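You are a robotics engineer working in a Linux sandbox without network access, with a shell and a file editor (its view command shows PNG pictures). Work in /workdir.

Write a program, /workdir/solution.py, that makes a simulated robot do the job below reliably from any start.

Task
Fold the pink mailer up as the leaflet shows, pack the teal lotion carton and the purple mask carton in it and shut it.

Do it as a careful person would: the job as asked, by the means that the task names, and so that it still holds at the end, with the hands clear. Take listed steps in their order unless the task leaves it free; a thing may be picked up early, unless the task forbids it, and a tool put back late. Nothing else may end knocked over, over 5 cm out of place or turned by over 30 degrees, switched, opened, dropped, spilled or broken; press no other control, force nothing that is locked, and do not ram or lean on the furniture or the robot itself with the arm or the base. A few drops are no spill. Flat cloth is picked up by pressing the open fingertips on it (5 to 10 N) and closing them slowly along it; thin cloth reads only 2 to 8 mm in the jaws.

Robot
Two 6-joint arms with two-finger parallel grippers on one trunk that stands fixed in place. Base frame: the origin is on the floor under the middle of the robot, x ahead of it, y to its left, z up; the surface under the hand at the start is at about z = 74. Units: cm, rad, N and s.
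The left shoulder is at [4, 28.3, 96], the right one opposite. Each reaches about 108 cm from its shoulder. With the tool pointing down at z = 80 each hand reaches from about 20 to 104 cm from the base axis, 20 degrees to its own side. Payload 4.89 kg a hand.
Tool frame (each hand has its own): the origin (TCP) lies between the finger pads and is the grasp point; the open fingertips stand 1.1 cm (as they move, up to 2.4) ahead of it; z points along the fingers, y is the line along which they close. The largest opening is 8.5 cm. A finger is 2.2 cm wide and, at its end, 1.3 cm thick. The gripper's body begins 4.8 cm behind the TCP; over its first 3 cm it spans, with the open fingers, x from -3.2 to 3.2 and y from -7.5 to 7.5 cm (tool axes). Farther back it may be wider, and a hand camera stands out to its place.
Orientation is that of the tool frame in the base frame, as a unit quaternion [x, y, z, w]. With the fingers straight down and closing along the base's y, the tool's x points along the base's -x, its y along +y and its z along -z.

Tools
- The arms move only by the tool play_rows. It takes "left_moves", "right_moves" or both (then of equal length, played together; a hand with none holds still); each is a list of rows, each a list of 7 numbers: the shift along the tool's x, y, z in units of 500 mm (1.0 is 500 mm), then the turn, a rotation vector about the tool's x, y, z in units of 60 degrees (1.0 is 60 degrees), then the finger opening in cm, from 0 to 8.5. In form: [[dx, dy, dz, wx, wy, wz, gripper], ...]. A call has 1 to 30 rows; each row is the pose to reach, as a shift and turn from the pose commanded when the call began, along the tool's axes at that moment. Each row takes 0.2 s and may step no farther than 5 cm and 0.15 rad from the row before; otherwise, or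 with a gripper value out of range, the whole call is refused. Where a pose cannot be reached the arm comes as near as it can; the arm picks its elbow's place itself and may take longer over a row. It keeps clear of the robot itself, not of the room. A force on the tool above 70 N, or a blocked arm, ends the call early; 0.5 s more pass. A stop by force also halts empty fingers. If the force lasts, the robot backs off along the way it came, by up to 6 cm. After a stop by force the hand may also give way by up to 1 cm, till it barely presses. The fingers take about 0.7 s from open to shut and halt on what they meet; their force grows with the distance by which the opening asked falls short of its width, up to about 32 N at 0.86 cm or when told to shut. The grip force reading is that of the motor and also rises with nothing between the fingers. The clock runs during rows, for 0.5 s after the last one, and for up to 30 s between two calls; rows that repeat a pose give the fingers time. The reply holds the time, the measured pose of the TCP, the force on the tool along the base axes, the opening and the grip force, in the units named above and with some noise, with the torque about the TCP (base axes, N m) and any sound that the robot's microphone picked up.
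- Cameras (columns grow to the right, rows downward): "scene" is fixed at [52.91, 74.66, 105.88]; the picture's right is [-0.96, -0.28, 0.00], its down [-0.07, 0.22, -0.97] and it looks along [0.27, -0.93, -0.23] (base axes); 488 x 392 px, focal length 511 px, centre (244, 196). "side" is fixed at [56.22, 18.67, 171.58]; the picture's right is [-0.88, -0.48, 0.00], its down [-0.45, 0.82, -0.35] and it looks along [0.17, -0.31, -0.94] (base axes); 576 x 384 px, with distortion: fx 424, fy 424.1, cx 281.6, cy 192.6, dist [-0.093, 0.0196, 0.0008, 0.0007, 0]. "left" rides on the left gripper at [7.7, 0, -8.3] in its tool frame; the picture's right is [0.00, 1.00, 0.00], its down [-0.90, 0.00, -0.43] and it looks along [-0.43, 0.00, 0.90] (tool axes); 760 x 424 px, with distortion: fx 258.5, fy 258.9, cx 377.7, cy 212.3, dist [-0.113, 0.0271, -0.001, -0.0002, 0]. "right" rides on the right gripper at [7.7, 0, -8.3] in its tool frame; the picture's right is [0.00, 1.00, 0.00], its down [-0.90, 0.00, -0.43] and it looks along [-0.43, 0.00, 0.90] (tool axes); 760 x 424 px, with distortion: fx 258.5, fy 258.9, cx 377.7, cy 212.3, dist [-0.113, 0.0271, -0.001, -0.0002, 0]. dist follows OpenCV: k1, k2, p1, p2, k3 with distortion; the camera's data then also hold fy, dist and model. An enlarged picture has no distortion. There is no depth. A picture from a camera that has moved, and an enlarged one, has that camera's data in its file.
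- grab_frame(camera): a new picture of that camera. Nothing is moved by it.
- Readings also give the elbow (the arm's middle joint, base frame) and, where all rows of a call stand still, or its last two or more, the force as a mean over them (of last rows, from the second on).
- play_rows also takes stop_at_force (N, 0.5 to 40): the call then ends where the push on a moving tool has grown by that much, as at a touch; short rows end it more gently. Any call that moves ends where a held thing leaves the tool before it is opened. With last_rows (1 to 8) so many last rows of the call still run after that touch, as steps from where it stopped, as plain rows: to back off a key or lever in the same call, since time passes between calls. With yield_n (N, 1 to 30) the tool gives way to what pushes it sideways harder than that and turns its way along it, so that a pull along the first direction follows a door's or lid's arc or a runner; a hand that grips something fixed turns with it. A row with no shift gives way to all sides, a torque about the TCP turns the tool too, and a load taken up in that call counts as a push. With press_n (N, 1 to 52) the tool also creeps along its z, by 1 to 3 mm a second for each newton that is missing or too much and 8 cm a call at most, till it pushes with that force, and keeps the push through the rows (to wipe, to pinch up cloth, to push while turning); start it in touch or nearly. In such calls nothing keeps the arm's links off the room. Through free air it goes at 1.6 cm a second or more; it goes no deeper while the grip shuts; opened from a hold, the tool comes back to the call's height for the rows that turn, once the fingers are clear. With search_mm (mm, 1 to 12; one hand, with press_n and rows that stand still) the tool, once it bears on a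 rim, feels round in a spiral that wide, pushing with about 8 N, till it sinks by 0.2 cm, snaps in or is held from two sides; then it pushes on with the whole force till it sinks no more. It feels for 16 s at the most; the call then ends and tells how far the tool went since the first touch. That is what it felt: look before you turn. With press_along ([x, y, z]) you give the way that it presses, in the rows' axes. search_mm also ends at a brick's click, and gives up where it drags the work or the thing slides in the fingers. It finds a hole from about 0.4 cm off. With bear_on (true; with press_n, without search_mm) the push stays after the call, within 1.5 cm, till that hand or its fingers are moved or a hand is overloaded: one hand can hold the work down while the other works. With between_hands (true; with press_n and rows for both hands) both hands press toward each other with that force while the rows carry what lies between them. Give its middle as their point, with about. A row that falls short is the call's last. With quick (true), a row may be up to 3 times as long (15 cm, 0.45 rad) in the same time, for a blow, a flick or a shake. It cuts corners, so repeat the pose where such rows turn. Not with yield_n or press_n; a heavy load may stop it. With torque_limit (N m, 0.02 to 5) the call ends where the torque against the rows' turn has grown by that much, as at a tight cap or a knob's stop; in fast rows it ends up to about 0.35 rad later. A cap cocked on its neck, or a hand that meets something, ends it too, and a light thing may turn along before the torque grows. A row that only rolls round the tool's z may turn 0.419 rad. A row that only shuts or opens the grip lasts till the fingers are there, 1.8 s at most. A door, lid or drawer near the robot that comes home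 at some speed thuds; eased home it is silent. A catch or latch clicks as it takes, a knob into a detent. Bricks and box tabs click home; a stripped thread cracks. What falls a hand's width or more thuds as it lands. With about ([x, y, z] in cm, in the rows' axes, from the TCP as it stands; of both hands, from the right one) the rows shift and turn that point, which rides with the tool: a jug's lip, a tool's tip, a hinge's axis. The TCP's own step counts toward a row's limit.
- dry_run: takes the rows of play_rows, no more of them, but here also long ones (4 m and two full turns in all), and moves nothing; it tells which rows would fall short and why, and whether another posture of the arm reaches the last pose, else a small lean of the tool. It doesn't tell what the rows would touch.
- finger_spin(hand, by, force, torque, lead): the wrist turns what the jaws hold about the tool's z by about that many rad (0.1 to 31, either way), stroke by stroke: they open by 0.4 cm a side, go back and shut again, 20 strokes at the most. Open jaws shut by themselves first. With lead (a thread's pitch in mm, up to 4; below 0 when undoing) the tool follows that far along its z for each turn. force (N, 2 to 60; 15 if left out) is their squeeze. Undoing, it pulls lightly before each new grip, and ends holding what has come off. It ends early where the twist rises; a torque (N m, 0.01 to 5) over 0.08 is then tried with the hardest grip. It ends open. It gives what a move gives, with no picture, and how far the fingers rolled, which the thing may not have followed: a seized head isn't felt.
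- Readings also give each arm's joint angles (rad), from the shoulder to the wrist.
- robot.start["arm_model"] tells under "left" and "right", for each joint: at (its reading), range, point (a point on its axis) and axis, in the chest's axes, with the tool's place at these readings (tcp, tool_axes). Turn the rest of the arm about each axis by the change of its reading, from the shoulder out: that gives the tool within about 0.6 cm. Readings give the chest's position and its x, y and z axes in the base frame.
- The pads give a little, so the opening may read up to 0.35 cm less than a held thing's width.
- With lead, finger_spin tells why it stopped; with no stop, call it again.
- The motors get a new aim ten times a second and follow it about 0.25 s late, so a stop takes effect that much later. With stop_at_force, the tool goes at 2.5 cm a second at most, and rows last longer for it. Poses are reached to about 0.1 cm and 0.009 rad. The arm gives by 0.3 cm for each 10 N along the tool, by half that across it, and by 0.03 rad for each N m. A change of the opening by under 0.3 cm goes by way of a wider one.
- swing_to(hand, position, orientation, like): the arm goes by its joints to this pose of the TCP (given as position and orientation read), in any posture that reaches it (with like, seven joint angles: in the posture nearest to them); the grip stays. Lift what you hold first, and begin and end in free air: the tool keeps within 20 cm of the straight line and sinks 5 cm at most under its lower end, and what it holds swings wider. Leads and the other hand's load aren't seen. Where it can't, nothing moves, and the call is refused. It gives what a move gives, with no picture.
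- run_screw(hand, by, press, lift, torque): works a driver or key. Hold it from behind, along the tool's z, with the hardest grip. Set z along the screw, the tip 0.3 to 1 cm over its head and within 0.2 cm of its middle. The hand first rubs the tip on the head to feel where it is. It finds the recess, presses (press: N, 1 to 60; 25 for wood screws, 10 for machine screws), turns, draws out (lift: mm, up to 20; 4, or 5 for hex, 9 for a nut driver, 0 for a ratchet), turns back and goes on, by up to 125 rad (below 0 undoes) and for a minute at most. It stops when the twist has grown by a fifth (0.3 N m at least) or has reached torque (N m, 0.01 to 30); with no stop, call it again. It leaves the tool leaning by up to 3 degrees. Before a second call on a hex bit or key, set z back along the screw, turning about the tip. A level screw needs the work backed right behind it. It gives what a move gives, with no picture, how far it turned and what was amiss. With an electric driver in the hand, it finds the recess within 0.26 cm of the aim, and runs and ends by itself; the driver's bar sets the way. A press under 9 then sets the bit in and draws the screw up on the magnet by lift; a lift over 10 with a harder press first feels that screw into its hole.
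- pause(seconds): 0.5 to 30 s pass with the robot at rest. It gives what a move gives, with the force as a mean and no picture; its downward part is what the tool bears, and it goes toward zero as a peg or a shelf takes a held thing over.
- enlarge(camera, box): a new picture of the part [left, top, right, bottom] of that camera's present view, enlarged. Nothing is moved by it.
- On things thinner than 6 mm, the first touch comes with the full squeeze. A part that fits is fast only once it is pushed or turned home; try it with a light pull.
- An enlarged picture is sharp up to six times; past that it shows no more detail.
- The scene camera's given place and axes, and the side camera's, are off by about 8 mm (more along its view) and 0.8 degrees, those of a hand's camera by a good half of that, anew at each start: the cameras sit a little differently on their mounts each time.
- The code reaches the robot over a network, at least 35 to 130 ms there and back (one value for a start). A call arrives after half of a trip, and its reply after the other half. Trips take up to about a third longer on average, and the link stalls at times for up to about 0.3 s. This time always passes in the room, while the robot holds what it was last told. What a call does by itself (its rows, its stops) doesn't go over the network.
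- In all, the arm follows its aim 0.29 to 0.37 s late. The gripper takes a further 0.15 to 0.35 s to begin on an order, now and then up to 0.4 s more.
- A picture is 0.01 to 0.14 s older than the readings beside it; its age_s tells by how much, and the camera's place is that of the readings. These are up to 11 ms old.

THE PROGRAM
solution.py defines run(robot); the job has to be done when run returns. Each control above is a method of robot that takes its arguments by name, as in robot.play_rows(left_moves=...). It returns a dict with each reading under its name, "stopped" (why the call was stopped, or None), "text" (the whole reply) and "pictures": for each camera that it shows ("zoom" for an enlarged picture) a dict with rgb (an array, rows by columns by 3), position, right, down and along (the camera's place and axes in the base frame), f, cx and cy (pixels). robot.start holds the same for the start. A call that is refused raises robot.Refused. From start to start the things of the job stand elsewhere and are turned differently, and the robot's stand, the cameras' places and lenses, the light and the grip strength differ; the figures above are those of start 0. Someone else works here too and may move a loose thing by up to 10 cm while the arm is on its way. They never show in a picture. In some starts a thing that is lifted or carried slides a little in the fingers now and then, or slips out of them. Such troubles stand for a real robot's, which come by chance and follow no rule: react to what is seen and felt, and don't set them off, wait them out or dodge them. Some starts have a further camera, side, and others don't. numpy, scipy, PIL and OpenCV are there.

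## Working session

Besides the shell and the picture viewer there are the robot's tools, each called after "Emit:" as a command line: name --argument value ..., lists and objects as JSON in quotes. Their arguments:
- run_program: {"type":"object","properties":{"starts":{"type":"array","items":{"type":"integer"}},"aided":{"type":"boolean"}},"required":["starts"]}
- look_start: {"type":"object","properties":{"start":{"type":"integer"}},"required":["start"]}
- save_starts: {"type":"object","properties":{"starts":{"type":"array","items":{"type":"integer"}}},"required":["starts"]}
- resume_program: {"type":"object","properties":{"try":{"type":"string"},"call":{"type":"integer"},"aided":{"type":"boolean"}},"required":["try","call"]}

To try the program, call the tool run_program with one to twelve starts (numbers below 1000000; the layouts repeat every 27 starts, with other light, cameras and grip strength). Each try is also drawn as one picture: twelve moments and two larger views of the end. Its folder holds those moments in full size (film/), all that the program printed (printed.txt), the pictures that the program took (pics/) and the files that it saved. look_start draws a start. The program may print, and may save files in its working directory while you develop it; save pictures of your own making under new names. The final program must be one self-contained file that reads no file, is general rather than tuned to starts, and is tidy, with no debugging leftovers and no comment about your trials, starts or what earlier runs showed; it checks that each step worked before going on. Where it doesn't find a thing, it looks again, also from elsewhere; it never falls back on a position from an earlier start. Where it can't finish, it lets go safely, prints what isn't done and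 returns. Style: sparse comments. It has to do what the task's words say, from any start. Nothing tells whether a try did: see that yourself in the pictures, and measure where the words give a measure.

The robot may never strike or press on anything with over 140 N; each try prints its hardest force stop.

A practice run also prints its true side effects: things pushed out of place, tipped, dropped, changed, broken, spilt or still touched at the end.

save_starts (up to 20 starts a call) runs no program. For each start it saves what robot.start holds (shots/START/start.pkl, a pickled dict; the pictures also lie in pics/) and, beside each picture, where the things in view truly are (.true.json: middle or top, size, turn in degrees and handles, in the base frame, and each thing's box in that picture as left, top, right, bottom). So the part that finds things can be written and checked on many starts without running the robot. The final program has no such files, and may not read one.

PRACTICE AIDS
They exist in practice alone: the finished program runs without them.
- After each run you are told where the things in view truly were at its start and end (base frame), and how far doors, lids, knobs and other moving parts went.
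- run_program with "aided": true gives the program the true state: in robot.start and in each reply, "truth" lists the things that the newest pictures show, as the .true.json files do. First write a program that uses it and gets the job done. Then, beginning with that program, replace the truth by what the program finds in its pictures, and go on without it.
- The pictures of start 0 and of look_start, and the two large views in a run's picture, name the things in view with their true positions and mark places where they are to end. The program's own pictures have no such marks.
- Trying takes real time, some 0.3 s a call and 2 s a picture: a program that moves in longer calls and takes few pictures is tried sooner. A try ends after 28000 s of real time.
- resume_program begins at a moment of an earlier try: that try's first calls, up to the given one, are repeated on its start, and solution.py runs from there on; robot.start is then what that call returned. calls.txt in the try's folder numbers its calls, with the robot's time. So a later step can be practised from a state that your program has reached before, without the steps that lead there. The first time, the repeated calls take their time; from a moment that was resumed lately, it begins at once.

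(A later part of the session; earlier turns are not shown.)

Emit:
run_program --starts '[4,14,31,41,13,17,22,49,18,6]' --aided true

```text
start 4: the program crashed; ended at 521 s after 328 calls; force stops 0; side effects: none; picture: runs/067_start4/film.png
truly, at the start (base frame, cm): pink mailer middle [73.4, -2.7, 74.2], turned -25.0 degrees; teal lotion carton middle [73.1, 35.2, 74.9], turned -97.0 degrees; pink mailer inside top [73.6, -2.4, 74.4], turned -25.0 degrees; purple mask carton middle [79.9, -31.2, 74.9], turned 82.0 degrees; pink mailer left lid wing middle [71.4, 16.2, 74.3], turned to -0.0 degrees (shut 90.0, open 0.0); pink mailer left back ear middle [67.2, 9.2, 74.3], turned to -0.0 degrees (shut 90.0, open 0.0); pink mailer left inner wall middle [56.7, 5.2, 74.3], turned to 0.0 degrees (shut 90.0, open 0.0); pink mailer left wall top middle [59.6, 3.8, 74.2], turned to 0.1 degrees (shut 90.0, open 0.0); pink mailer left outer wall middle [62.7, 2.4, 74.2], turned to 0.1 degrees (shut 90.0, open 0.0); pink mailer lid middle [80.4, 12.0, 74.3], turned to -0.5 degrees (shut 90.0, open 0.0); pink mailer back wall middle [77.0, 4.7, 74.3], turned to -1.1 degrees (shut 90.0, open 0.0); pink mailer front wall middle [69.9, -10.1, 74.2], turned to 1.1 degrees (shut 90.0, open 0.0); pink mailer tuck flap middle [83.7, 18.9, 74.2], turned to 0.0 degrees (shut 90.0, open 0.0); pink mailer left front ear middle [60.3, -5.4, 74.2], turned to 0.2 degrees (shut 90.0, open 0.0); clamp bar middle [73.0, 44.8, 75.4], turned 0.0 degrees; pink mailer right front ear middle [79.7, -14.6, 74.2], turned to 0.2 degrees (shut 90.0, open 0.0)
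truly, at the end (base frame, cm): pink mailer middle [62.1, -2.5, 74.2], turned -2.0 degrees; teal lotion carton middle [73.1, 35.2, 74.9], turned -97.0 degrees; pink mailer inside top [62.1, -2.1, 74.3], turned -2.0 degrees; purple mask carton middle [70.5, -26.3, 74.9], turned 51.0 degrees; pink mailer tuck flap middle [62.8, 21.4, 74.2], turned to -0.0 degrees (shut 90.0, open 0.0); pink mailer left lid wing middle [52.7, 14.0, 74.2], turned to 0.4 degrees (shut 90.0, open 0.0); pink mailer left front ear middle [51.1, -10.2, 74.2], turned to 1.0 degrees (shut 90.0, open 0.0); pink mailer lid middle [62.6, 13.7, 74.2], turned to 0.0 degrees (shut 90.0, open 0.0); pink mailer front wall middle [61.8, -10.7, 74.2], turned to 0.0 degrees (shut 90.0, open 0.0); pink mailer left back ear middle [51.6, 5.9, 74.2], turned to 0.4 degrees (shut 90.0, open 0.0); pink mailer back wall middle [62.3, 5.7, 74.2], turned to -0.0 degrees (shut 90.0, open 0.0); pink mailer right lid wing middle [72.5, 13.4, 74.2], turned to 0.7 degrees (shut 90.0, open 0.0); pink mailer left outer wall middle [50.2, -2.2, 74.1], turned to -0.2 degrees (shut 90.0, open 0.0); pink mailer left wall top middle [46.8, -2.1, 74.1], turned to -0.6 degrees (shut 90.0, open 0.0); pink mailer left inner wall middle [43.7, -2.0, 75.1], turned to 20.2 degrees (shut 90.0, open 0.0); pink mailer right front ear middle [72.5, -10.9, 74.2], turned to 0.7 degrees (shut 90.0, open 0.0)
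truly, parts that move: pink mailer left lid wing turns from 90 (shut) to 0 (open) degrees: -0 at the start, -0 to 0.6 on the way, 0.4 at the end; pink mailer left back ear turns from 90 (shut) to 0 (open) degrees: -0 at the start, -0 to 0.6 on the way, 0.4 at the end; pink mailer left inner wall turns from 90 (shut) to 0 (open) degrees: 0 at the start, 0 to 102.4 on the way, 20.2 at the end; pink mailer left wall top turns from 90 (shut) to 0 (open) degrees: 0.1 at the start, -2.8 to 11.7 on the way, -0.6 at the end; pink mailer left outer wall turns from 90 (shut) to 0 (open) degrees: 0.1 at the start, -4 to 6.3 on the way, -0.2 at the end; pink mailer lid turns from 90 (shut) to 0 (open) degrees: -0.5 at the start, -0.6 to 0.1 on the way, 0 at the end; pink mailer back wall turns from 90 (shut) to 0 (open) degrees: -1.1 at the start, -1.4 to 1 on the way, -0 at the end; pink mailer front wall turns from 90 (shut) to 0 (open) degrees: 1.1 at the start, -0.5 to 1.1 on the way, 0 at the end
move the purple mask carton aside: the purple mask carton has moved
call limit

start 14: the program crashed; ended at 523 s after 375 calls; force stops 0; side effects: none; picture: runs/067_start14/film.png
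truly, at the start (base frame, cm): pink mailer middle [81.1, 16.7, 74.2], turned 160.0 degrees; teal lotion carton middle [88.4, 36.0, 74.9], turned -43.0 degrees; pink mailer inside top [80.9, 16.3, 74.3], turned 160.0 degrees; purple mask carton middle [98.8, -16.2, 74.9], turned -4.0 degrees; pink mailer right inner wall middle [63.6, 23.1, 74.2], turned to -0.0 degrees (shut 90.0, open 0.0); pink mailer right wall top middle [66.7, 22.0, 74.2], turned to -0.0 degrees (shut 90.0, open 0.0); pink mailer right front ear middle [73.8, 27.9, 74.2], turned to -0.0 degrees (shut 90.0, open 0.0); pink mailer right outer wall middle [69.9, 20.8, 74.2], turned to -0.0 degrees (shut 90.0, open 0.0); pink mailer right back ear middle [68.2, 12.8, 74.2], turned to 0.1 degrees (shut 90.0, open 0.0); pink mailer front wall middle [83.9, 24.3, 74.2], turned to -0.2 degrees (shut 90.0, open 0.0); clamp bar middle [83.0, 59.8, 75.4], turned 0.0 degrees; pink mailer right lid wing middle [66.1, 4.9, 74.2], turned to 0.1 degrees (shut 90.0, open 0.0)
truly, at the end (base frame, cm): pink mailer middle [69.3, 9.7, 74.1], turned -180.0 degrees; teal lotion carton middle [86.8, 39.9, 74.9], turned -61.0 degrees; pink mailer inside top [69.3, 9.3, 74.3], turned -180.0 degrees; purple mask carton middle [94.4, -27.0, 74.9], turned -23.0 degrees; pink mailer tuck flap middle [69.4, -14.2, 74.2], turned to -0.0 degrees (shut 90.0, open 0.0); pink mailer front wall middle [69.2, 17.9, 74.2], turned to 0.1 degrees (shut 90.0, open 0.0); pink mailer left front ear middle [80.0, 17.8, 74.2], turned to 1.0 degrees (shut 90.0, open 0.0); pink mailer lid middle [69.3, -6.5, 74.2], turned to 0.0 degrees (shut 90.0, open 0.0); pink mailer left outer wall middle [81.2, 9.8, 74.1], turned to -0.0 degrees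 (shut 90.0, open 0.0); pink mailer right lid wing middle [59.4, -6.6, 74.2], turned to 0.2 degrees (shut 90.0, open 0.0); pink mailer left lid wing middle [79.3, -6.5, 74.2], turned to 0.9 degrees (shut 90.0, open 0.0); pink mailer left wall top middle [84.5, 9.8, 74.2], turned to 1.5 degrees (shut 90.0, open 0.0); pink mailer back wall middle [69.3, 1.5, 74.1], turned to 0.0 degrees (shut 90.0, open 0.0); pink mailer right front ear middle [58.5, 17.7, 74.2], turned to 1.1 degrees (shut 90.0, open 0.0); pink mailer left inner wall middle [87.8, 9.8, 74.4], turned to 2.9 degrees (shut 90.0, open 0.0); pink mailer left back ear middle [80.0, 1.7, 74.2], turned to 0.6 degrees (shut 90.0, open 0.0)
truly, parts that move: pink mailer right inner wall turns from 90 (shut) to 0 (open) degrees: -0 at the start, -0 to 92.2 on the way, 18 at the end; pink mailer right wall top turns from 90 (shut) to 0 (open) degrees: -0 at the start, -1.9 to 12.6 on the way, 0.8 at the end; pink mailer right front ear turns from 90 (shut) to 0 (open) degrees: -0 at the start, -0.6 to 1.3 on the way, 1.1 at the end; pink mailer right outer wall turns from 90 (shut) to 0 (open) degrees: -0 at the start, -2.5 to 6.8 on the way, -0.4 at the end; pink mailer right back ear turns from 90 (shut) to 0 (open) degrees: 0.1 at the start, 0.1 to 0.6 on the way, 0.2 at the end; pink mailer front wall turns from 90 (shut) to 0 (open) degrees: -0.2 at the start, -0.9 to 1.2 on the way, 0.1 at the end; pink mailer right lid wing turns from 90 (shut) to 0 (open) degrees: 0.1 at the start, 0.1 to 0.5 on the way, 0.2 at the end; pink mailer tuck flap turns from 90 (shut) to 0 (open) degrees: 0 at the start, -0.1 to 0.5 on the way, -0 at the end
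move the purple mask carton aside: the purple mask carton has moved
move the purple mask carton aside: the purple mask carton has moved
call limit

start 31: the program crashed; ended at 523 s after 313 calls; force stops 1, the hardest at 70 N; side effects: none; picture: runs/067_start31/film.png
truly, at the start (base frame, cm): pink mailer middle [73.5, -2.7, 74.2], turned -25.0 degrees; teal lotion carton middle [73.1, 35.2, 74.9], turned -97.0 degrees; pink mailer inside top [73.6, -2.4, 74.4], turned -25.0 degrees; purple mask carton middle [79.9, -31.2, 74.9], turned 82.0 degrees; clamp bar middle [73.0, 44.8, 75.4], turned 0.0 degrees; clamp bar middle [73.0, 49.0, 75.4], turned 0.0 degrees; bar rest middle [73.0, 49.0, 74.5], turned 0.0 degrees; clamp bar middle [73.0, 53.2, 75.4], turned 0.0 degrees; pink mailer left lid wing middle [71.5, 16.2, 74.3], turned to -0.0 degrees (shut 90.0, open 0.0); pink mailer tuck flap middle [83.7, 18.9, 74.2], turned to 0.0 degrees (shut 90.0, open 0.0); pink mailer front wall middle [70.0, -10.1, 74.1], turned to 1.1 degrees (shut 90.0, open 0.0); pink mailer left front ear middle [60.3, -5.4, 74.2], turned to 0.2 degrees (shut 90.0, open 0.0); pink mailer right front ear middle [79.7, -14.6, 74.2], turned to 0.2 degrees (shut 90.0, open 0.0); pink mailer lid middle [80.4, 12.0, 74.3], turned to -0.6 degrees (shut 90.0, open 0.0); pink mailer left back ear middle [67.2, 9.2, 74.3], turned to -0.0 degrees (shut 90.0, open 0.0); teal colour bowl middle [65.3, -53.0, 76.6], turned 20.0 degrees
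truly, at the end (base frame, cm): pink mailer middle [62.2, -3.5, 74.2], turned -1.0 degrees; teal lotion carton middle [73.1, 35.2, 74.9], turned -97.0 degrees; pink mailer inside top [62.2, -3.1, 74.3], turned -1.0 degrees; purple mask carton middle [71.3, -27.3, 74.9], turned 51.0 degrees; pink mailer right lid wing middle [72.4, 12.6, 74.2], turned to 0.5 degrees (shut 90.0, open 0.0); pink mailer right back ear middle [73.1, 4.4, 74.2], turned to 0.3 degrees (shut 90.0, open 0.0); pink mailer tuck flap middle [62.6, 20.4, 74.2], turned to -0.0 degrees (shut 90.0, open 0.0); pink mailer right inner wall middle [80.8, -3.8, 74.4], turned to 2.9 degrees (shut 90.0, open 0.0); pink mailer lid middle [62.5, 12.8, 74.2], turned to 0.0 degrees (shut 90.0, open 0.0); pink mailer right wall top middle [77.5, -3.7, 74.2], turned to 1.5 degrees (shut 90.0, open 0.0); mailer leaflet middle [93.2, -6.6, 87.4], turned -91.0 degrees; pink mailer right outer wall middle [74.1, -3.7, 74.1], turned to -0.0 degrees (shut 90.0, open 0.0); pink mailer left front ear middle [51.3, -11.4, 74.2], turned to 0.9 degrees (shut 90.0, open 0.0); pink mailer back wall middle [62.3, 4.7, 74.2], turned to -0.0 degrees (shut 90.0, open 0.0); pink mailer front wall middle [62.1, -11.7, 74.2], turned to 0.0 degrees (shut 90.0, open 0.0); clamp bar middle [73.0, 44.8, 75.4], turned 0.0 degrees
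truly, parts that move: pink mailer left lid wing turns from 90 (shut) to 0 (open) degrees: -0 at the start, -0 to 0.6 on the way, 0.4 at the end; pink mailer tuck flap turns from 90 (shut) to 0 (open) degrees: 0 at the start, 0 to 0.8 on the way, -0 at the end; pink mailer front wall turns from 90 (shut) to 0 (open) degrees: 1.1 at the start, -0.2 to 1.2 on the way, 0 at the end; pink mailer left front ear turns from 90 (shut) to 0 (open) degrees: 0.2 at the start, -0.1 to 1.3 on the way, 0.9 at the end; pink mailer right front ear turns from 90 (shut) to 0 (open) degrees: 0.2 at the start, -0.1 to 1.4 on the way, 1.3 at the end; pink mailer lid turns from 90 (shut) to 0 (open) degrees: -0.6 at the start, -0.6 to 0.1 on the way, 0 at the end; pink mailer left back ear turns from 90 (shut) to 0 (open) degrees: -0 at the start, -0 to 0.7 on the way, 0.4 at the end; pink mailer left inner wall turns from 90 (shut) to 0 (open) degrees: 0 at the start, 0 to 94.2 on the way, 18.2 at the end
move the purple mask carton aside: the purple mask carton has moved
call limit

start 41: the program crashed; ended at 521 s after 335 calls; force stops 1, the hardest at 77 N; side effects: none; picture: runs/067_start41/film.png
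truly, at the start (base frame, cm): pink mailer middle [81.2, 16.7, 74.2], turned 159.0 degrees; teal lotion carton middle [88.4, 36.0, 74.9], turned -43.0 degrees; pink mailer inside top [81.1, 16.3, 74.3], turned 159.0 degrees; purple mask carton middle [98.8, -16.2, 74.9], turned -4.0 degrees; pink mailer right front ear middle [73.9, 28.0, 74.2], turned to -0.0 degrees (shut 90.0, open 0.0); pink mailer right inner wall middle [63.8, 23.2, 74.2], turned to -0.0 degrees (shut 90.0, open 0.0); pink mailer right wall top middle [66.9, 22.1, 74.2], turned to -0.0 degrees (shut 90.0, open 0.0); pink mailer right outer wall middle [70.0, 20.9, 74.2], turned to -0.0 degrees (shut 90.0, open 0.0); pink mailer front wall middle [84.1, 24.4, 74.2], turned to -0.2 degrees (shut 90.0, open 0.0); pink mailer right back ear middle [68.3, 12.9, 74.2], turned to 0.1 degrees (shut 90.0, open 0.0); clamp bar middle [83.0, 59.8, 75.4], turned 0.0 degrees; clamp bar middle [83.0, 64.0, 75.4], turned 0.0 degrees; pink mailer back wall middle [78.3, 9.0, 74.2], turned to 0.3 degrees (shut 90.0, open 0.0); pink mailer right lid wing middle [66.2, 5.0, 74.2], turned to 0.1 degrees (shut 90.0, open 0.0); bar rest middle [83.0, 64.0, 74.5], turned 0.0 degrees
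truly, at the end (base frame, cm): pink mailer middle [68.8, 3.0, 74.2], turned 175.0 degrees; teal lotion carton middle [88.3, 36.2, 74.9], turned -44.0 degrees; pink mailer inside top [68.8, 2.6, 74.3], turned 175.0 degrees; purple mask carton middle [108.7, -26.6, 74.9], turned 24.0 degrees; pink mailer tuck flap middle [66.8, -20.8, 74.1], turned to -0.0 degrees (shut 90.0, open 0.0); pink mailer left front ear middle [80.2, 10.1, 74.2], turned to 1.3 degrees (shut 90.0, open 0.0); pink mailer front wall middle [69.5, 11.1, 74.2], turned to 0.0 degrees (shut 90.0, open 0.0); pink mailer lid middle [67.4, -13.2, 74.1], turned to 0.0 degrees (shut 90.0, open 0.0); pink mailer left outer wall middle [80.7, 2.0, 74.1], turned to -0.0 degrees (shut 90.0, open 0.0); pink mailer right lid wing middle [57.5, -12.3, 74.2], turned to 0.2 degrees (shut 90.0, open 0.0); pink mailer left wall top middle [84.1, 1.7, 74.2], turned to 1.5 degrees (shut 90.0, open 0.0); pink mailer left lid wing middle [77.3, -14.1, 74.2], turned to 0.9 degrees (shut 90.0, open 0.0); pink mailer left inner wall middle [87.3, 1.4, 74.4], turned to 2.9 degrees (shut 90.0, open 0.0); pink mailer back wall middle [68.1, -5.2, 74.1], turned to 0.0 degrees (shut 90.0, open 0.0); pink mailer right front ear middle [58.8, 11.9, 74.2], turned to 0.6 degrees (shut 90.0, open 0.0); pink mailer left back ear middle [78.8, -6.0, 74.2], turned to 0.9 degrees (shut 90.0, open 0.0)
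truly, parts that move: pink mailer right front ear turns from 90 (shut) to 0 (open) degrees: -0 at the start, -0.4 to 0.9 on the way, 0.6 at the end; pink mailer right inner wall turns from 90 (shut) to 0 (open) degrees: -0 at the start, -0 to 147.6 on the way, 24.7 at the end; pink mailer right wall top turns from 90 (shut) to 0 (open) degrees: -0 at the start, -2.3 to 14.9 on the way, -0.3 at the end; pink mailer right outer wall turns from 90 (shut) to 0 (open) degrees: -0 at the start, -46.7 to 6.3 on the way, -12.3 at the end; pink mailer front wall turns from 90 (shut) to 0 (open) degrees: -0.2 at the start, -0.7 to 1.8 on the way, 0 at the end; pink mailer right back ear turns from 90 (shut) to 0 (open) degrees: 0.1 at the start, 0.1 to 0.5 on the way, 0.2 at the end; pink mailer back wall turns from 90 (shut) to 0 (open) degrees: 0.3 at the start, -0.7 to 1.2 on the way, 0 at the end; pink mailer right lid wing turns from 90 (shut) to 0 (open) degrees: 0.1 at the start, 0.1 to 0.7 on the way, 0.2 at the end
free the blank from the leaflet: a move was stopped: stopped in row 13 (left hand): the force on the tool passed its limit at 77 N (the readings are from after the stop); the commanded pose is now the measured one
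move the purple mask carton aside: the purple mask carton has moved
move the purple mask carton aside: the purple mask carton is out of reach
call limit

start 13: the program crashed; ended at 521 s after 158 calls; force stops 0; side effects: care box front is still touched; care leaflet is still touched; care leaflet does not stay where it was left; care box does not stay where it was left; picture: runs/067_start13/film.png
truly, at the start (base frame, cm): pink mailer middle [77.7, 0.1, 74.2], turned -127.0 degrees; teal lotion carton middle [69.3, 29.1, 74.9], turned -63.0 degrees; pink mailer inside top [78.0, -0.1, 74.4], turned -127.0 degrees; purple mask carton middle [77.3, -27.7, 74.9], turned -30.0 degrees; pink mailer left front ear middle [77.7, 13.6, 74.2], turned to -0.0 degrees (shut 90.0, open 0.0); clamp bar middle [73.0, 54.8, 75.4], turned 0.0 degrees; teal colour bowl middle [65.3, -43.0, 76.6], turned 20.0 degrees; tint tray middle [67.5, -69.0, 76.6], turned -90.0 degrees; pink mailer front wall middle [71.1, 5.1, 74.2], turned to 0.1 degrees (shut 90.0, open 0.0); clamp bar middle [73.0, 59.0, 75.4], turned 0.0 degrees; bar rest middle [73.0, 59.0, 74.5], turned 0.0 degrees; pink mailer left wall top middle [86.9, 12.3, 74.2], turned to 0.2 degrees (shut 90.0, open 0.0); pink mailer left inner wall middle [88.9, 14.9, 74.2], turned to 0.4 degrees (shut 90.0, open 0.0); pink mailer left outer wall middle [84.8, 9.6, 74.2], turned to -0.7 degrees (shut 90.0, open 0.0)
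truly, at the end (base frame, cm): pink mailer middle [58.3, 5.4, 74.2], turned -94.0 degrees; teal lotion carton middle [68.3, 30.7, 74.9], turned -78.0 degrees; pink mailer inside top [58.7, 5.4, 74.3], turned -94.0 degrees; purple mask carton middle [77.0, -28.2, 74.9], turned -24.0 degrees; pink mailer front wall middle [52.3, 5.8, 77.1], turned to 71.8 degrees (shut 90.0, open 0.0); pink mailer tuck flap middle [82.2, 3.8, 74.5], turned to 2.3 degrees (shut 90.0, open 0.0); pink mailer lid middle [74.5, 4.3, 74.3], turned to 0.9 degrees (shut 90.0, open 0.0); pink mailer left front ear middle [53.0, 16.6, 77.0], turned to 0.0 degrees (shut 90.0, open 0.0); pink mailer left lid wing middle [75.2, 14.2, 74.3], turned to -0.5 degrees (shut 90.0, open 0.0); pink mailer left outer wall middle [59.2, 17.3, 74.2], turned to -0.2 degrees (shut 90.0, open 0.0); pink mailer right front ear middle [51.6, -4.9, 76.9], turned to 0.3 degrees (shut 90.0, open 0.0); pink mailer back wall middle [66.5, 4.9, 74.2], turned to 0.0 degrees (shut 90.0, open 0.0); pink mailer left wall top middle [59.4, 20.7, 74.2], turned to 0.5 degrees (shut 90.0, open 0.0); pink mailer left back ear middle [67.1, 15.6, 74.2], turned to -0.0 degrees (shut 90.0, open 0.0); pink mailer right lid wing middle [73.9, -5.6, 74.2], turned to 0.0 degrees (shut 90.0, open 0.0); pink mailer right outer wall middle [57.5, -6.4, 74.2], turned to 0.3 degrees (shut 90.0, open 0.0)
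truly, parts that move: pink mailer left front ear turns from 90 (shut) to 0 (open) degrees: -0 at the start, -0.1 to 0.1 on the way, 0 at the end; pink mailer front wall turns from 90 (shut) to 0 (open) degrees: 0.1 at the start, -0.1 to 100.1 on the way, 71.8 at the end; pink mailer left wall top turns from 90 (shut) to 0 (open) degrees: 0.2 at the start, 0.1 to 0.8 on the way, 0.5 at the end; pink mailer left inner wall turns from 90 (shut) to 0 (open) degrees: 0.4 at the start, -0 to 0.4 on the way, 0.1 at the end; pink mailer left outer wall turns from 90 (shut) to 0 (open) degrees: -0.7 at the start, -0.7 to 0.9 on the way, -0.2 at the end; pink mailer right inner wall turns from 90 (shut) to 0 (open) degrees: 0.1 at the start, 0.1 to 0.1 on the way, 0.1 at the end; pink mailer right wall top turns from 90 (shut) to 0 (open) degrees: 0.2 at the start, 0.1 to 0.2 on the way, 0.1 at the end; pink mailer right outer wall turns from 90 (shut) to 0 (open) degrees: -0.2 at the start, -1.1 to 0.4 on the way, 0.3 at the end
call limit

start 17: the program crashed; ended at 521 s after 195 calls; force stops 0; side effects: care box is still touched; care box front is still touched; care leaflet is still touched; care box does not stay where it was left; picture: runs/067_start17/film.png
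truly, at the start (base frame, cm): pink mailer middle [79.0, 14.4, 74.3], turned -81.0 degrees; teal lotion carton middle [70.0, 39.8, 74.9], turned -93.0 degrees; pink mailer inside top [79.4, 14.5, 74.4], turned -81.0 degrees; purple mask carton middle [67.3, -12.7, 74.9], turned -46.0 degrees; pink mailer left inner wall middle [76.1, 32.8, 74.3], turned to -0.0 degrees (shut 90.0, open 0.0); pink mailer left front ear middle [69.4, 23.8, 74.2], turned to -0.0 degrees (shut 90.0, open 0.0); pink mailer left wall top middle [76.6, 29.5, 74.3], turned to -0.1 degrees (shut 90.0, open 0.0); clamp bar middle [78.0, 59.8, 75.4], turned 0.0 degrees; pink mailer right front ear middle [72.6, 2.5, 74.2], turned to 0.1 degrees (shut 90.0, open 0.0); pink mailer left outer wall middle [77.1, 26.2, 74.3], turned to -0.4 degrees (shut 90.0, open 0.0); clamp bar middle [78.0, 64.0, 75.4], turned 0.0 degrees; bar rest middle [78.0, 64.0, 74.5], turned 0.0 degrees; clamp bar middle [78.0, 68.2, 75.4], turned 0.0 degrees; pink mailer front wall middle [70.9, 13.1, 74.2], turned to 0.0 degrees (shut 90.0, open 0.0); pink mailer right inner wall middle [81.8, -4.0, 74.2], turned to -0.0 degrees (shut 90.0, open 0.0); pink mailer right wall top middle [81.3, -0.7, 74.2], turned to -0.0 degrees (shut 90.0, open 0.0)
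truly, at the end (base frame, cm): pink mailer middle [62.4, 15.7, 74.2], turned -99.0 degrees; teal lotion carton middle [70.0, 44.0, 74.9], turned 180.0 degrees; pink mailer inside top [62.8, 15.7, 74.3], turned -99.0 degrees; purple mask carton middle [63.8, -31.1, 74.9], turned -46.0 degrees; pink mailer front wall middle [57.8, 16.4, 77.2], turned to 99.2 degrees (shut 90.0, open 0.0); pink mailer tuck flap middle [86.0, 12.1, 74.4], turned to -3.3 degrees (shut 90.0, open 0.0); pink mailer right front ear middle [56.1, 5.8, 77.0], turned to 0.3 degrees (shut 90.0, open 0.0); pink mailer lid middle [78.4, 13.3, 74.3], turned to 2.0 degrees (shut 90.0, open 0.0); pink mailer left front ear middle [59.4, 27.0, 77.1], turned to 0.2 degrees (shut 90.0, open 0.0); pink mailer right outer wall middle [60.6, 4.0, 74.2], turned to 0.3 degrees (shut 90.0, open 0.0); pink mailer back wall middle [70.5, 14.5, 74.2], turned to -0.0 degrees (shut 90.0, open 0.0); pink mailer left lid wing middle [79.9, 23.1, 74.4], turned to -0.0 degrees (shut 90.0, open 0.0); pink mailer left outer wall middle [64.2, 27.5, 74.2], turned to -0.1 degrees (shut 90.0, open 0.0); pink mailer right wall top middle [60.1, 0.6, 74.2], turned to 0.2 degrees (shut 90.0, open 0.0); pink mailer right back ear middle [68.7, 3.9, 74.2], turned to 1.2 degrees (shut 90.0, open 0.0); pink mailer right lid wing middle [76.9, 3.5, 74.4], turned to 3.4 degrees (shut 90.0, open 0.0)
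truly, parts that move: pink mailer left inner wall turns from 90 (shut) to 0 (open) degrees: -0 at the start, -0.1 to -0 on the way, 0 at the end; pink mailer left front ear turns from 90 (shut) to 0 (open) degrees: -0 at the start, -0 to 0.4 on the way, 0.2 at the end; pink mailer left wall top turns from 90 (shut) to 0 (open) degrees: -0.1 at the start, -0.1 to -0 on the way, 0 at the end; pink mailer right front ear turns from 90 (shut) to 0 (open) degrees: 0.1 at the start, 0.1 to 0.4 on the way, 0.3 at the end; pink mailer left outer wall turns from 90 (shut) to 0 (open) degrees: -0.4 at the start, -0.8 to 0.5 on the way, -0.1 at the end; pink mailer front wall turns from 90 (shut) to 0 (open) degrees: 0 at the start, 0 to 103.4 on the way, 99.2 at the end; pink mailer right inner wall turns from 90 (shut) to 0 (open) degrees: -0 at the start, -0 to 0.5 on the way, 0.3 at the end; pink mailer right wall top turns from 90 (shut) to 0 (open) degrees: -0 at the start, -0 to 0.3 on the way, 0.2 at the end
call limit

start 22: the program crashed; ended at 520 s after 320 calls; force stops 4, the hardest at 70 N; side effects: care box front is still touched; picture: runs/067_start22/film.png
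truly, at the start (base frame, cm): pink mailer middle [75.5, 1.2, 74.2], turned -69.0 degrees; teal lotion carton middle [72.1, 31.4, 74.9], turned 124.0 degrees; pink mailer inside top [75.9, 1.3, 74.4], turned -69.0 degrees; purple mask carton middle [84.4, -27.0, 74.9], turned 89.0 degrees; pink mailer left inner wall middle [69.0, 18.6, 74.1], turned to -0.0 degrees (shut 90.0, open 0.0); pink mailer right front ear middle [71.7, -11.7, 74.4], turned to -0.0 degrees (shut 90.0, open 0.0); pink mailer left wall top middle [70.1, 15.5, 74.1], turned to 0.0 degrees (shut 90.0, open 0.0); clamp bar middle [73.0, 44.8, 75.4], turned 0.0 degrees; pink mailer left front ear middle [64.2, 8.4, 74.2], turned to 0.7 degrees (shut 90.0, open 0.0); pink mailer left outer wall middle [71.3, 12.3, 74.1], turned to 0.7 degrees (shut 90.0, open 0.0); clamp bar middle [73.0, 49.0, 75.4], turned 0.0 degrees; pink mailer front wall middle [67.9, -1.7, 74.2], turned to -0.0 degrees (shut 90.0, open 0.0); bar rest middle [73.0, 49.0, 74.5], turned 0.0 degrees; pink mailer right wall top middle [80.9, -13.2, 74.3], turned to -0.0 degrees (shut 90.0, open 0.0); pink mailer right inner wall middle [82.0, -16.2, 74.2], turned to -0.0 degrees (shut 90.0, open 0.0); pink mailer right outer wall middle [79.7, -10.0, 74.3], turned to -1.3 degrees (shut 90.0, open 0.0)
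truly, at the end (base frame, cm): pink mailer middle [61.1, 5.1, 74.1], turned -115.0 degrees; teal lotion carton middle [72.1, 31.4, 74.9], turned 124.0 degrees; pink mailer inside top [61.5, 4.9, 74.3], turned -115.0 degrees; purple mask carton middle [77.2, -34.0, 74.9], turned -179.0 degrees; pink mailer front wall middle [56.8, 7.1, 77.1], turned to 97.7 degrees (shut 90.0, open 0.0); pink mailer left front ear middle [61.3, 16.9, 77.0], turned to 0.3 degrees (shut 90.0, open 0.0); pink mailer left outer wall middle [66.1, 15.9, 74.2], turned to 0.1 degrees (shut 90.0, open 0.0); pink mailer right front ear middle [52.3, -2.6, 77.0], turned to -0.0 degrees (shut 90.0, open 0.0); pink mailer back wall middle [68.6, 1.6, 74.2], turned to 0.8 degrees (shut 90.0, open 0.0); pink mailer right outer wall middle [56.1, -5.7, 74.2], turned to 0.1 degrees (shut 90.0, open 0.0); pink mailer left wall top middle [67.6, 19.0, 74.2], turned to -0.1 degrees (shut 90.0, open 0.0); pink mailer left back ear middle [72.9, 11.5, 74.2], turned to 0.4 degrees (shut 90.0, open 0.0); pink mailer right wall top middle [54.7, -8.7, 74.2], turned to -0.1 degrees (shut 90.0, open 0.0); pink mailer right back ear middle [63.9, -8.0, 74.2], turned to 0.3 degrees (shut 90.0, open 0.0); pink mailer left inner wall middle [68.9, 22.0, 74.2], turned to 0.0 degrees (shut 90.0, open 0.0); pink mailer right inner wall middle [53.3, -11.7, 74.2], turned to 0.0 degrees (shut 90.0, open 0.0)
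truly, parts that move: pink mailer left inner wall turns from 90 (shut) to 0 (open) degrees: -0 at the start, -0.1 to 1.1 on the way, 0 at the end; pink mailer right front ear turns from 90 (shut) to 0 (open) degrees: -0 at the start, -1.7 to 1.4 on the way, -0 at the end; pink mailer left wall top turns from 90 (shut) to 0 (open) degrees: 0 at the start, -1 to 1 on the way, -0.1 at the end; pink mailer left front ear turns from 90 (shut) to 0 (open) degrees: 0.7 at the start, 0.3 to 1.4 on the way, 0.3 at the end; pink mailer left outer wall turns from 90 (shut) to 0 (open) degrees: 0.7 at the start, 0 to 1.5 on the way, 0.1 at the end; pink mailer front wall turns from 90 (shut) to 0 (open) degrees: -0 at the start, -0.3 to 100 on the way, 97.7 at the end; pink mailer right wall top turns from 90 (shut) to 0 (open) degrees: -0 at the start, -0.6 to 1.7 on the way, -0.1 at the end; pink mailer right inner wall turns from 90 (shut) to 0 (open) degrees: -0 at the start, -0.5 to 1.8 on the way, 0 at the end
free the blank from the leaflet: the mailer is not found in the shape expected
fold the back wall up: the mailer is not found in the shape expected
call limit

start 49: the program ran to its end; ended at 226 s after 121 calls; force stops 2, the hardest at 84 N; side effects: none; picture: runs/067_start49/film.png
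truly, at the start (base frame, cm): pink mailer middle [75.1, 1.2, 74.2], turned -69.0 degrees; teal lotion carton middle [72.1, 31.4, 74.9], turned 124.0 degrees; pink mailer inside top [75.4, 1.4, 74.4], turned -69.0 degrees; purple mask carton middle [84.4, -27.0, 74.9], turned 89.0 degrees; clamp bar middle [73.0, 44.8, 75.4], turned 0.0 degrees; clamp bar middle [73.0, 49.0, 75.4], turned 0.0 degrees; bar rest middle [73.0, 49.0, 74.5], turned 0.0 degrees; pink mailer left inner wall middle [68.5, 18.6, 74.2], turned to -0.0 degrees (shut 90.0, open 0.0); teal colour bowl middle [65.3, -53.0, 76.6], turned 20.0 degrees; clamp bar middle [73.0, 53.2, 75.4], turned 0.0 degrees; pink mailer right front ear middle [71.3, -11.6, 74.4], turned to -0.0 degrees (shut 90.0, open 0.0); pink mailer left wall top middle [69.7, 15.6, 74.2], turned to 0.0 degrees (shut 90.0, open 0.0); pink mailer left outer wall middle [70.9, 12.4, 74.1], turned to 0.7 degrees (shut 90.0, open 0.0); pink mailer left back ear middle [78.8, 14.1, 74.2], turned to 0.9 degrees (shut 90.0, open 0.0); pink mailer right inner wall middle [81.6, -16.1, 74.2], turned to -0.0 degrees (shut 90.0, open 0.0); pink mailer right wall top middle [80.4, -13.1, 74.3], turned to -0.0 degrees (shut 90.0, open 0.0)
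truly, at the end (base frame, cm): pink mailer middle [80.4, -3.1, 74.3], turned -77.0 degrees; teal lotion carton middle [72.1, 31.4, 74.9], turned 124.0 degrees; pink mailer inside top [80.7, -3.0, 74.4], turned -77.0 degrees; purple mask carton middle [77.1, -29.9, 74.9], turned 0.0 degrees; teal colour bowl middle [65.3, -53.0, 76.6], turned 20.0 degrees; clamp bar middle [73.0, 44.8, 75.4], turned 0.0 degrees; pink mailer right front ear middle [75.0, -15.4, 74.4], turned to 0.5 degrees (shut 90.0, open 0.0); clamp bar middle [73.0, 49.0, 75.4], turned 0.0 degrees; pink mailer left inner wall middle [76.1, 15.0, 74.2], turned to 0.2 degrees (shut 90.0, open 0.0); bar rest middle [73.0, 49.0, 74.5], turned 0.0 degrees; pink mailer left front ear middle [70.1, 5.5, 74.2], turned to 0.9 degrees (shut 90.0, open 0.0); pink mailer left wall top middle [76.9, 11.8, 74.2], turned to -0.0 degrees (shut 90.0, open 0.0); clamp bar middle [73.0, 53.2, 75.4], turned 0.0 degrees; pink mailer front wall middle [72.4, -4.9, 74.3], turned to 0.1 degrees (shut 90.0, open 0.0); pink mailer left outer wall middle [77.6, 8.5, 74.2], turned to 0.7 degrees (shut 90.0, open 0.0)
truly, parts that move: pink mailer left inner wall turns from 90 (shut) to 0 (open) degrees: -0 at the start, -0 to 0.9 on the way, 0.2 at the end; pink mailer right front ear turns from 90 (shut) to 0 (open) degrees: -0 at the start, -0 to 0.9 on the way, 0.5 at the end; pink mailer left wall top turns from 90 (shut) to 0 (open) degrees: 0 at the start, -0.8 to 0.4 on the way, -0 at the end; pink mailer left outer wall turns from 90 (shut) to 0 (open) degrees: 0.7 at the start, -0 to 1.2 on the way, 0.7 at the end; pink mailer left back ear turns from 90 (shut) to 0 (open) degrees: 0.9 at the start, 0.7 to 1.8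 on the way, 0.9 at the end; pink mailer right inner wall turns from 90 (shut) to 0 (open) degrees: -0 at the start, -0.4 to 1.5 on the way, -0 at the end; pink mailer right wall top turns from 90 (shut) to 0 (open) degrees: -0 at the start, -0.5 to 0.8 on the way, -0.3 at the end; pink mailer left front ear turns from 90 (shut) to 0 (open) degrees: 0.7 at the start, 0.7 to 1.1 on the way, 0.9 at the end
free the blank from the leaflet: something lies on the blank
free the blank from the leaflet: a move was stopped: stopped in row 9 (right hand): the force on the tool passed its limit at 80 N (the readings are from after the stop); the commanded pose is now the measured one
free the blank from the leaflet: a move was stopped: stopped in row 7 (right hand): the force on the tool passed its limit at 84 N (the readings are from after the stop); the commanded pose is now the measured one
Stopped: could not free the blank from the leaflet. Not done: fold the back wall up.

start 18: the program crashed; ended at 527 s after 134 calls; force stops 1, the hardest at 70 N; side effects: care box left inner is still touched; care leaflet is still touched; picture: runs/067_start18/film.png
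truly, at the start (base frame, cm): pink mailer middle [79.7, -14.8, 74.3], turned -17.0 degrees; teal lotion carton middle [72.8, 18.6, 74.9], turned -29.0 degrees; pink mailer inside top [79.8, -14.4, 74.4], turned -17.0 degrees; purple mask carton middle [70.1, -33.6, 74.9], turned -5.0 degrees; pink mailer left lid wing middle [75.0, 3.6, 74.5], turned to -0.0 degrees (shut 90.0, open 0.0); pink mailer left inner wall middle [61.9, -9.4, 74.3], turned to -0.0 degrees (shut 90.0, open 0.0); pink mailer left back ear middle [71.8, -4.0, 74.4], turned to -0.0 degrees (shut 90.0, open 0.0); pink mailer left wall top middle [65.1, -10.4, 74.3], turned to -0.0 degrees (shut 90.0, open 0.0); teal colour bowl middle [65.3, -48.0, 76.6], turned 20.0 degrees; pink mailer left front ear middle [67.1, -19.4, 74.2], turned to 0.0 degrees (shut 90.0, open 0.0); pink mailer left outer wall middle [68.3, -11.4, 74.3], turned to -0.0 degrees (shut 90.0, open 0.0); pink mailer front wall middle [77.3, -22.6, 74.2], turned to 0.6 degrees (shut 90.0, open 0.0); pink mailer lid middle [84.4, 0.7, 74.5], turned to -0.0 degrees (shut 90.0, open 0.0); pink mailer tuck flap middle [86.7, 8.0, 74.5], turned to -0.0 degrees (shut 90.0, open 0.0); pink mailer back wall middle [82.1, -7.0, 74.4], turned to -0.4 degrees (shut 90.0, open 0.0); pink colour bowl middle [82.3, -49.0, 76.6], turned -20.0 degrees
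truly, at the end (base frame, cm): pink mailer middle [68.4, -13.7, 74.5], turned -12.0 degrees; teal lotion carton middle [72.8, 18.6, 74.9], turned -29.0 degrees; pink mailer inside top [68.5, -13.3, 74.7], turned -12.0 degrees; purple mask carton middle [70.1, -33.6, 74.9], turned -5.0 degrees; pink mailer left inner wall middle [53.4, -10.4, 78.0], turned to 88.4 degrees (shut 90.0, open 0.0); pink mailer left wall top middle [53.5, -10.4, 75.0], turned to 3.4 degrees (shut 90.0, open 0.0); pink mailer right inner wall middle [86.6, -17.7, 74.4], turned to 3.9 degrees (shut 90.0, open 0.0); pink mailer left outer wall middle [56.8, -11.1, 74.8], turned to 0.6 degrees (shut 90.0, open 0.0); pink mailer right wall top middle [83.4, -17.0, 74.2], turned to 0.7 degrees (shut 90.0, open 0.0); pink mailer right outer wall middle [80.0, -16.2, 74.3], turned to 0.3 degrees (shut 90.0, open 0.0); pink mailer left back ear middle [59.7, -3.5, 74.8], turned to -0.0 degrees (shut 90.0, open 0.0); pink mailer right back ear middle [80.7, -8.1, 74.3], turned to -0.0 degrees (shut 90.0, open 0.0); pink mailer left front ear middle [56.2, -19.2, 74.8], turned to 0.8 degrees (shut 90.0, open 0.0); pink mailer right front ear middle [77.2, -23.9, 74.3], turned to 0.8 degrees (shut 90.0, open 0.0); pink mailer right lid wing middle [81.6, 0.0, 74.3], turned to 0.0 degrees (shut 90.0, open 0.0); pink mailer left lid wing middle [62.2, 4.3, 74.8], turned to 0.3 degrees (shut 90.0, open 0.0)
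truly, parts that move: pink mailer left lid wing turns from 90 (shut) to 0 (open) degrees: -0 at the start, -0 to 0.3 on the way, 0.3 at the end; pink mailer left inner wall turns from 90 (shut) to 0 (open) degrees: -0 at the start, -0 to 100.1 on the way, 88.4 at the end; pink mailer left back ear turns from 90 (shut) to 0 (open) degrees: -0 at the start, -0 to -0 on the way, -0 at the end; pink mailer left wall top turns from 90 (shut) to 0 (open) degrees: -0 at the start, -0 to 11.2 on the way, 3.4 at the end; pink mailer left front ear turns from 90 (shut) to 0 (open) degrees: 0 at the start, 0 to 1.3 on the way, 0.8 at the end; pink mailer left outer wall turns from 90 (shut) to 0 (open) degrees: -0 at the start, -0.2 to 3.6 on the way, 0.6 at the end; pink mailer front wall turns from 90 (shut) to 0 (open) degrees: 0.6 at the start, 0.6 to 1.2 on the way, 0.9 at the end; pink mailer lid turns from 90 (shut) to 0 (open) degrees: -0 at the start, -0.5 to 1.4 on the way, -0.4 at the end
call limit

start 6: the program crashed; ended at 521 s after 321 calls; force stops 0; side effects: care box front is still touched; picture: runs/067_start6/film.png
truly, at the start (base frame, cm): pink mailer middle [69.4, -6.4, 74.2], turned -95.0 degrees; teal lotion carton middle [64.9, 23.5, 74.9], turned 62.0 degrees; pink mailer inside top [69.8, -6.4, 74.4], turned -95.0 degrees; purple mask carton middle [83.8, -29.3, 74.9], turned 132.0 degrees; clamp bar middle [73.0, 39.8, 75.4], turned 0.0 degrees; pink mailer left inner wall middle [71.0, 12.1, 74.3], turned to -0.2 degrees (shut 90.0, open 0.0); clamp bar middle [73.0, 44.0, 75.4], turned 0.0 degrees; bar rest middle [73.0, 44.0, 74.5], turned 0.0 degrees; pink mailer left wall top middle [70.7, 8.8, 74.3], turned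 to -0.2 degrees (shut 90.0, open 0.0); clamp bar middle [73.0, 48.2, 75.4], turned 0.0 degrees; pink mailer left outer wall middle [70.5, 5.5, 74.3], turned to -0.4 degrees (shut 90.0, open 0.0); pink mailer left front ear middle [62.3, 5.0, 74.3], turned to -0.1 degrees (shut 90.0, open 0.0); pink mailer left back ear middle [78.4, 3.6, 74.3], turned to -0.0 degrees (shut 90.0, open 0.0); pink mailer right front ear middle [60.5, -16.4, 74.2], turned to 1.0 degrees (shut 90.0, open 0.0); pink mailer right wall top middle [68.1, -21.6, 74.1], turned to 0.1 degrees (shut 90.0, open 0.0); pink mailer right inner wall middle [67.8, -24.9, 74.1], turned to 0.1 degrees (shut 90.0, open 0.0)
truly, at the end (base frame, cm): pink mailer middle [58.8, -2.2, 74.2], turned -124.0 degrees; teal lotion carton middle [64.9, 23.5, 74.9], turned 63.0 degrees; pink mailer inside top [59.1, -2.4, 74.4], turned -124.0 degrees; purple mask carton middle [73.6, -42.2, 74.9], turned 147.0 degrees; pink mailer front wall middle [54.9, 0.4, 77.3], turned to 98.7 degrees (shut 90.0, open 0.0); pink mailer left front ear middle [60.8, 9.4, 77.2], turned to 0.0 degrees (shut 90.0, open 0.0); pink mailer left outer wall middle [65.3, 7.7, 74.2], turned to 0.0 degrees (shut 90.0, open 0.0); pink mailer right front ear middle [48.9, -8.6, 77.2], turned to 0.5 degrees (shut 90.0, open 0.0); pink mailer back wall middle [65.6, -6.7, 74.2], turned to 1.2 degrees (shut 90.0, open 0.0); pink mailer left wall top middle [67.2, 10.5, 74.2], turned to -0.0 degrees (shut 90.0, open 0.0); pink mailer left back ear middle [71.4, 2.3, 74.2], turned to 0.3 degrees (shut 90.0, open 0.0); pink mailer right outer wall middle [52.2, -12.1, 74.2], turned to 0.0 degrees (shut 90.0, open 0.0); pink mailer left inner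 wall middle [69.0, 13.3, 74.2], turned to 0.0 degrees (shut 90.0, open 0.0); pink mailer right back ear middle [59.5, -15.6, 74.2], turned to 0.5 degrees (shut 90.0, open 0.0); pink mailer right wall top middle [50.3, -14.9, 74.2], turned to -0.1 degrees (shut 90.0, open 0.0); pink mailer lid middle [72.3, -11.2, 74.7], turned to 5.0 degrees (shut 90.0, open 0.0)
truly, parts that move: pink mailer left inner wall turns from 90 (shut) to 0 (open) degrees: -0.2 at the start, -0.2 to 1.4 on the way, 0 at the end; pink mailer left wall top turns from 90 (shut) to 0 (open) degrees: -0.2 at the start, -0.2 to 1 on the way, -0 at the end; pink mailer left outer wall turns from 90 (shut) to 0 (open) degrees: -0.4 at the start, -3.2 to 0.3 on the way, 0 at the end; pink mailer left front ear turns from 90 (shut) to 0 (open) degrees: -0.1 at the start, -1.1 to 0 on the way, 0 at the end; pink mailer left back ear turns from 90 (shut) to 0 (open) degrees: -0 at the start, -0 to 0.3 on the way, 0.3 at the end; pink mailer right front ear turns from 90 (shut) to 0 (open) degrees: 1 at the start, 0.5 to 1 on the way, 0.5 at the end; pink mailer right wall top turns from 90 (shut) to 0 (open) degrees: 0.1 at the start, -0.3 to 0.2 on the way, -0.1 at the end; pink mailer right inner wall turns from 90 (shut) to 0 (open) degrees: 0.1 at the start, -0 to 0.3 on the way, 0 at the end
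free the blank from the leaflet: the card is not between the fingers
fold the back wall up: the leaflet is not seen
call limit
```

```bash
cd /workdir && ls runs | tail -15 && wc -l dev/*.py && cat rl.sh
```

```text
066_start31
066_start4
066_start40
066_start41
066_start49
067_start13
067_start14
067_start17
067_start18
067_start22
067_start31
067_start4
067_start41
067_start49
067_start6
     6 dev/aid.py
   229 dev/core.py
    77 dev/dbg.py
    27 dev/e1.py
    14 dev/e2.py
    39 dev/e3.py
    17 dev/e4.py
    37 dev/e5.py
    28 dev/e6.py
    41 dev/e7.py
    33 dev/e8.py
    26 dev/e9.py
  1359 dev/fallback_053.py
  1129 dev/job.py
   755 dev/job_v44.py
   812 dev/job_v47.py
   818 dev/job_v53.py
   885 dev/job_v54.py
   942 dev/job_v58.py
   958 dev/job_v59.py
   993 dev/job_v60.py
  1019 dev/job_v61.py
  1031 dev/job_v62.py
  1017 dev/job_v63.py
  1084 dev/job_v65.py
  1062 dev/job_v66.py
    23 dev/kin.py
    76 dev/lib0.py
    12 dev/main.py
    18 dev/p1.py
    14 dev/s1.py
    10 dev/s2.py
   327 dev/see.py
   320 dev/see_v53.py
   311 dev/steps.py
   311 dev/steps_old.py
     6 dev/x1.py
    24 dev/x10.py
    14 dev/x2.py
    59 dev/x3.py
    56 dev/x4.py
    65 dev/x5.py
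    47 dev/x6.py
    61 dev/x7.py
    82 dev/x8.py
    98 dev/x9.py
 16372 total
#!/bin/bash
# rl.sh RUN starts... -> one line per strain round: slip/force per stroke
r=$1; shift; for s in "$@"; do echo == $s; python3 - runs/${r}_start$s/log.txt <<'E'
import sys,re,os
p=[]; leaf=''
for l in open(sys.argv[1]):
    l=' '.join(l.split())
    if l.startswith('PULL'): p.append(l.split()); continue
    if p and not l.startswith('#'):
        k=p if len(p)<=12 else p[:8]+p[8:-2:3]+p[-2:]
        print('    ',len(p),' '.join(f"{q[2]}/{q[3][1:].split(',')[0]}" for q in k),'|',*p[-1][3:7]); p=[]
    if l.startswith('LEAF'): leaf=re.sub(r'^LEAF (True)? ?\[.*?\] ','',l)
    elif l.startswith('NOTE held'): print(l[10:],'L',leaf)
    elif l.startswith('NOTE'): print(l[5:],leaf if 'draw' in l else '')
    elif l.startswith('PRINT'): print(l[:110])
    elif 'STOP' in l and 'as much as was asked' not in l and 'left the tool' not in l: print('  ',' '.join(l.split()[:3]),l[l.index('STOP'):][:80])
E
done
```

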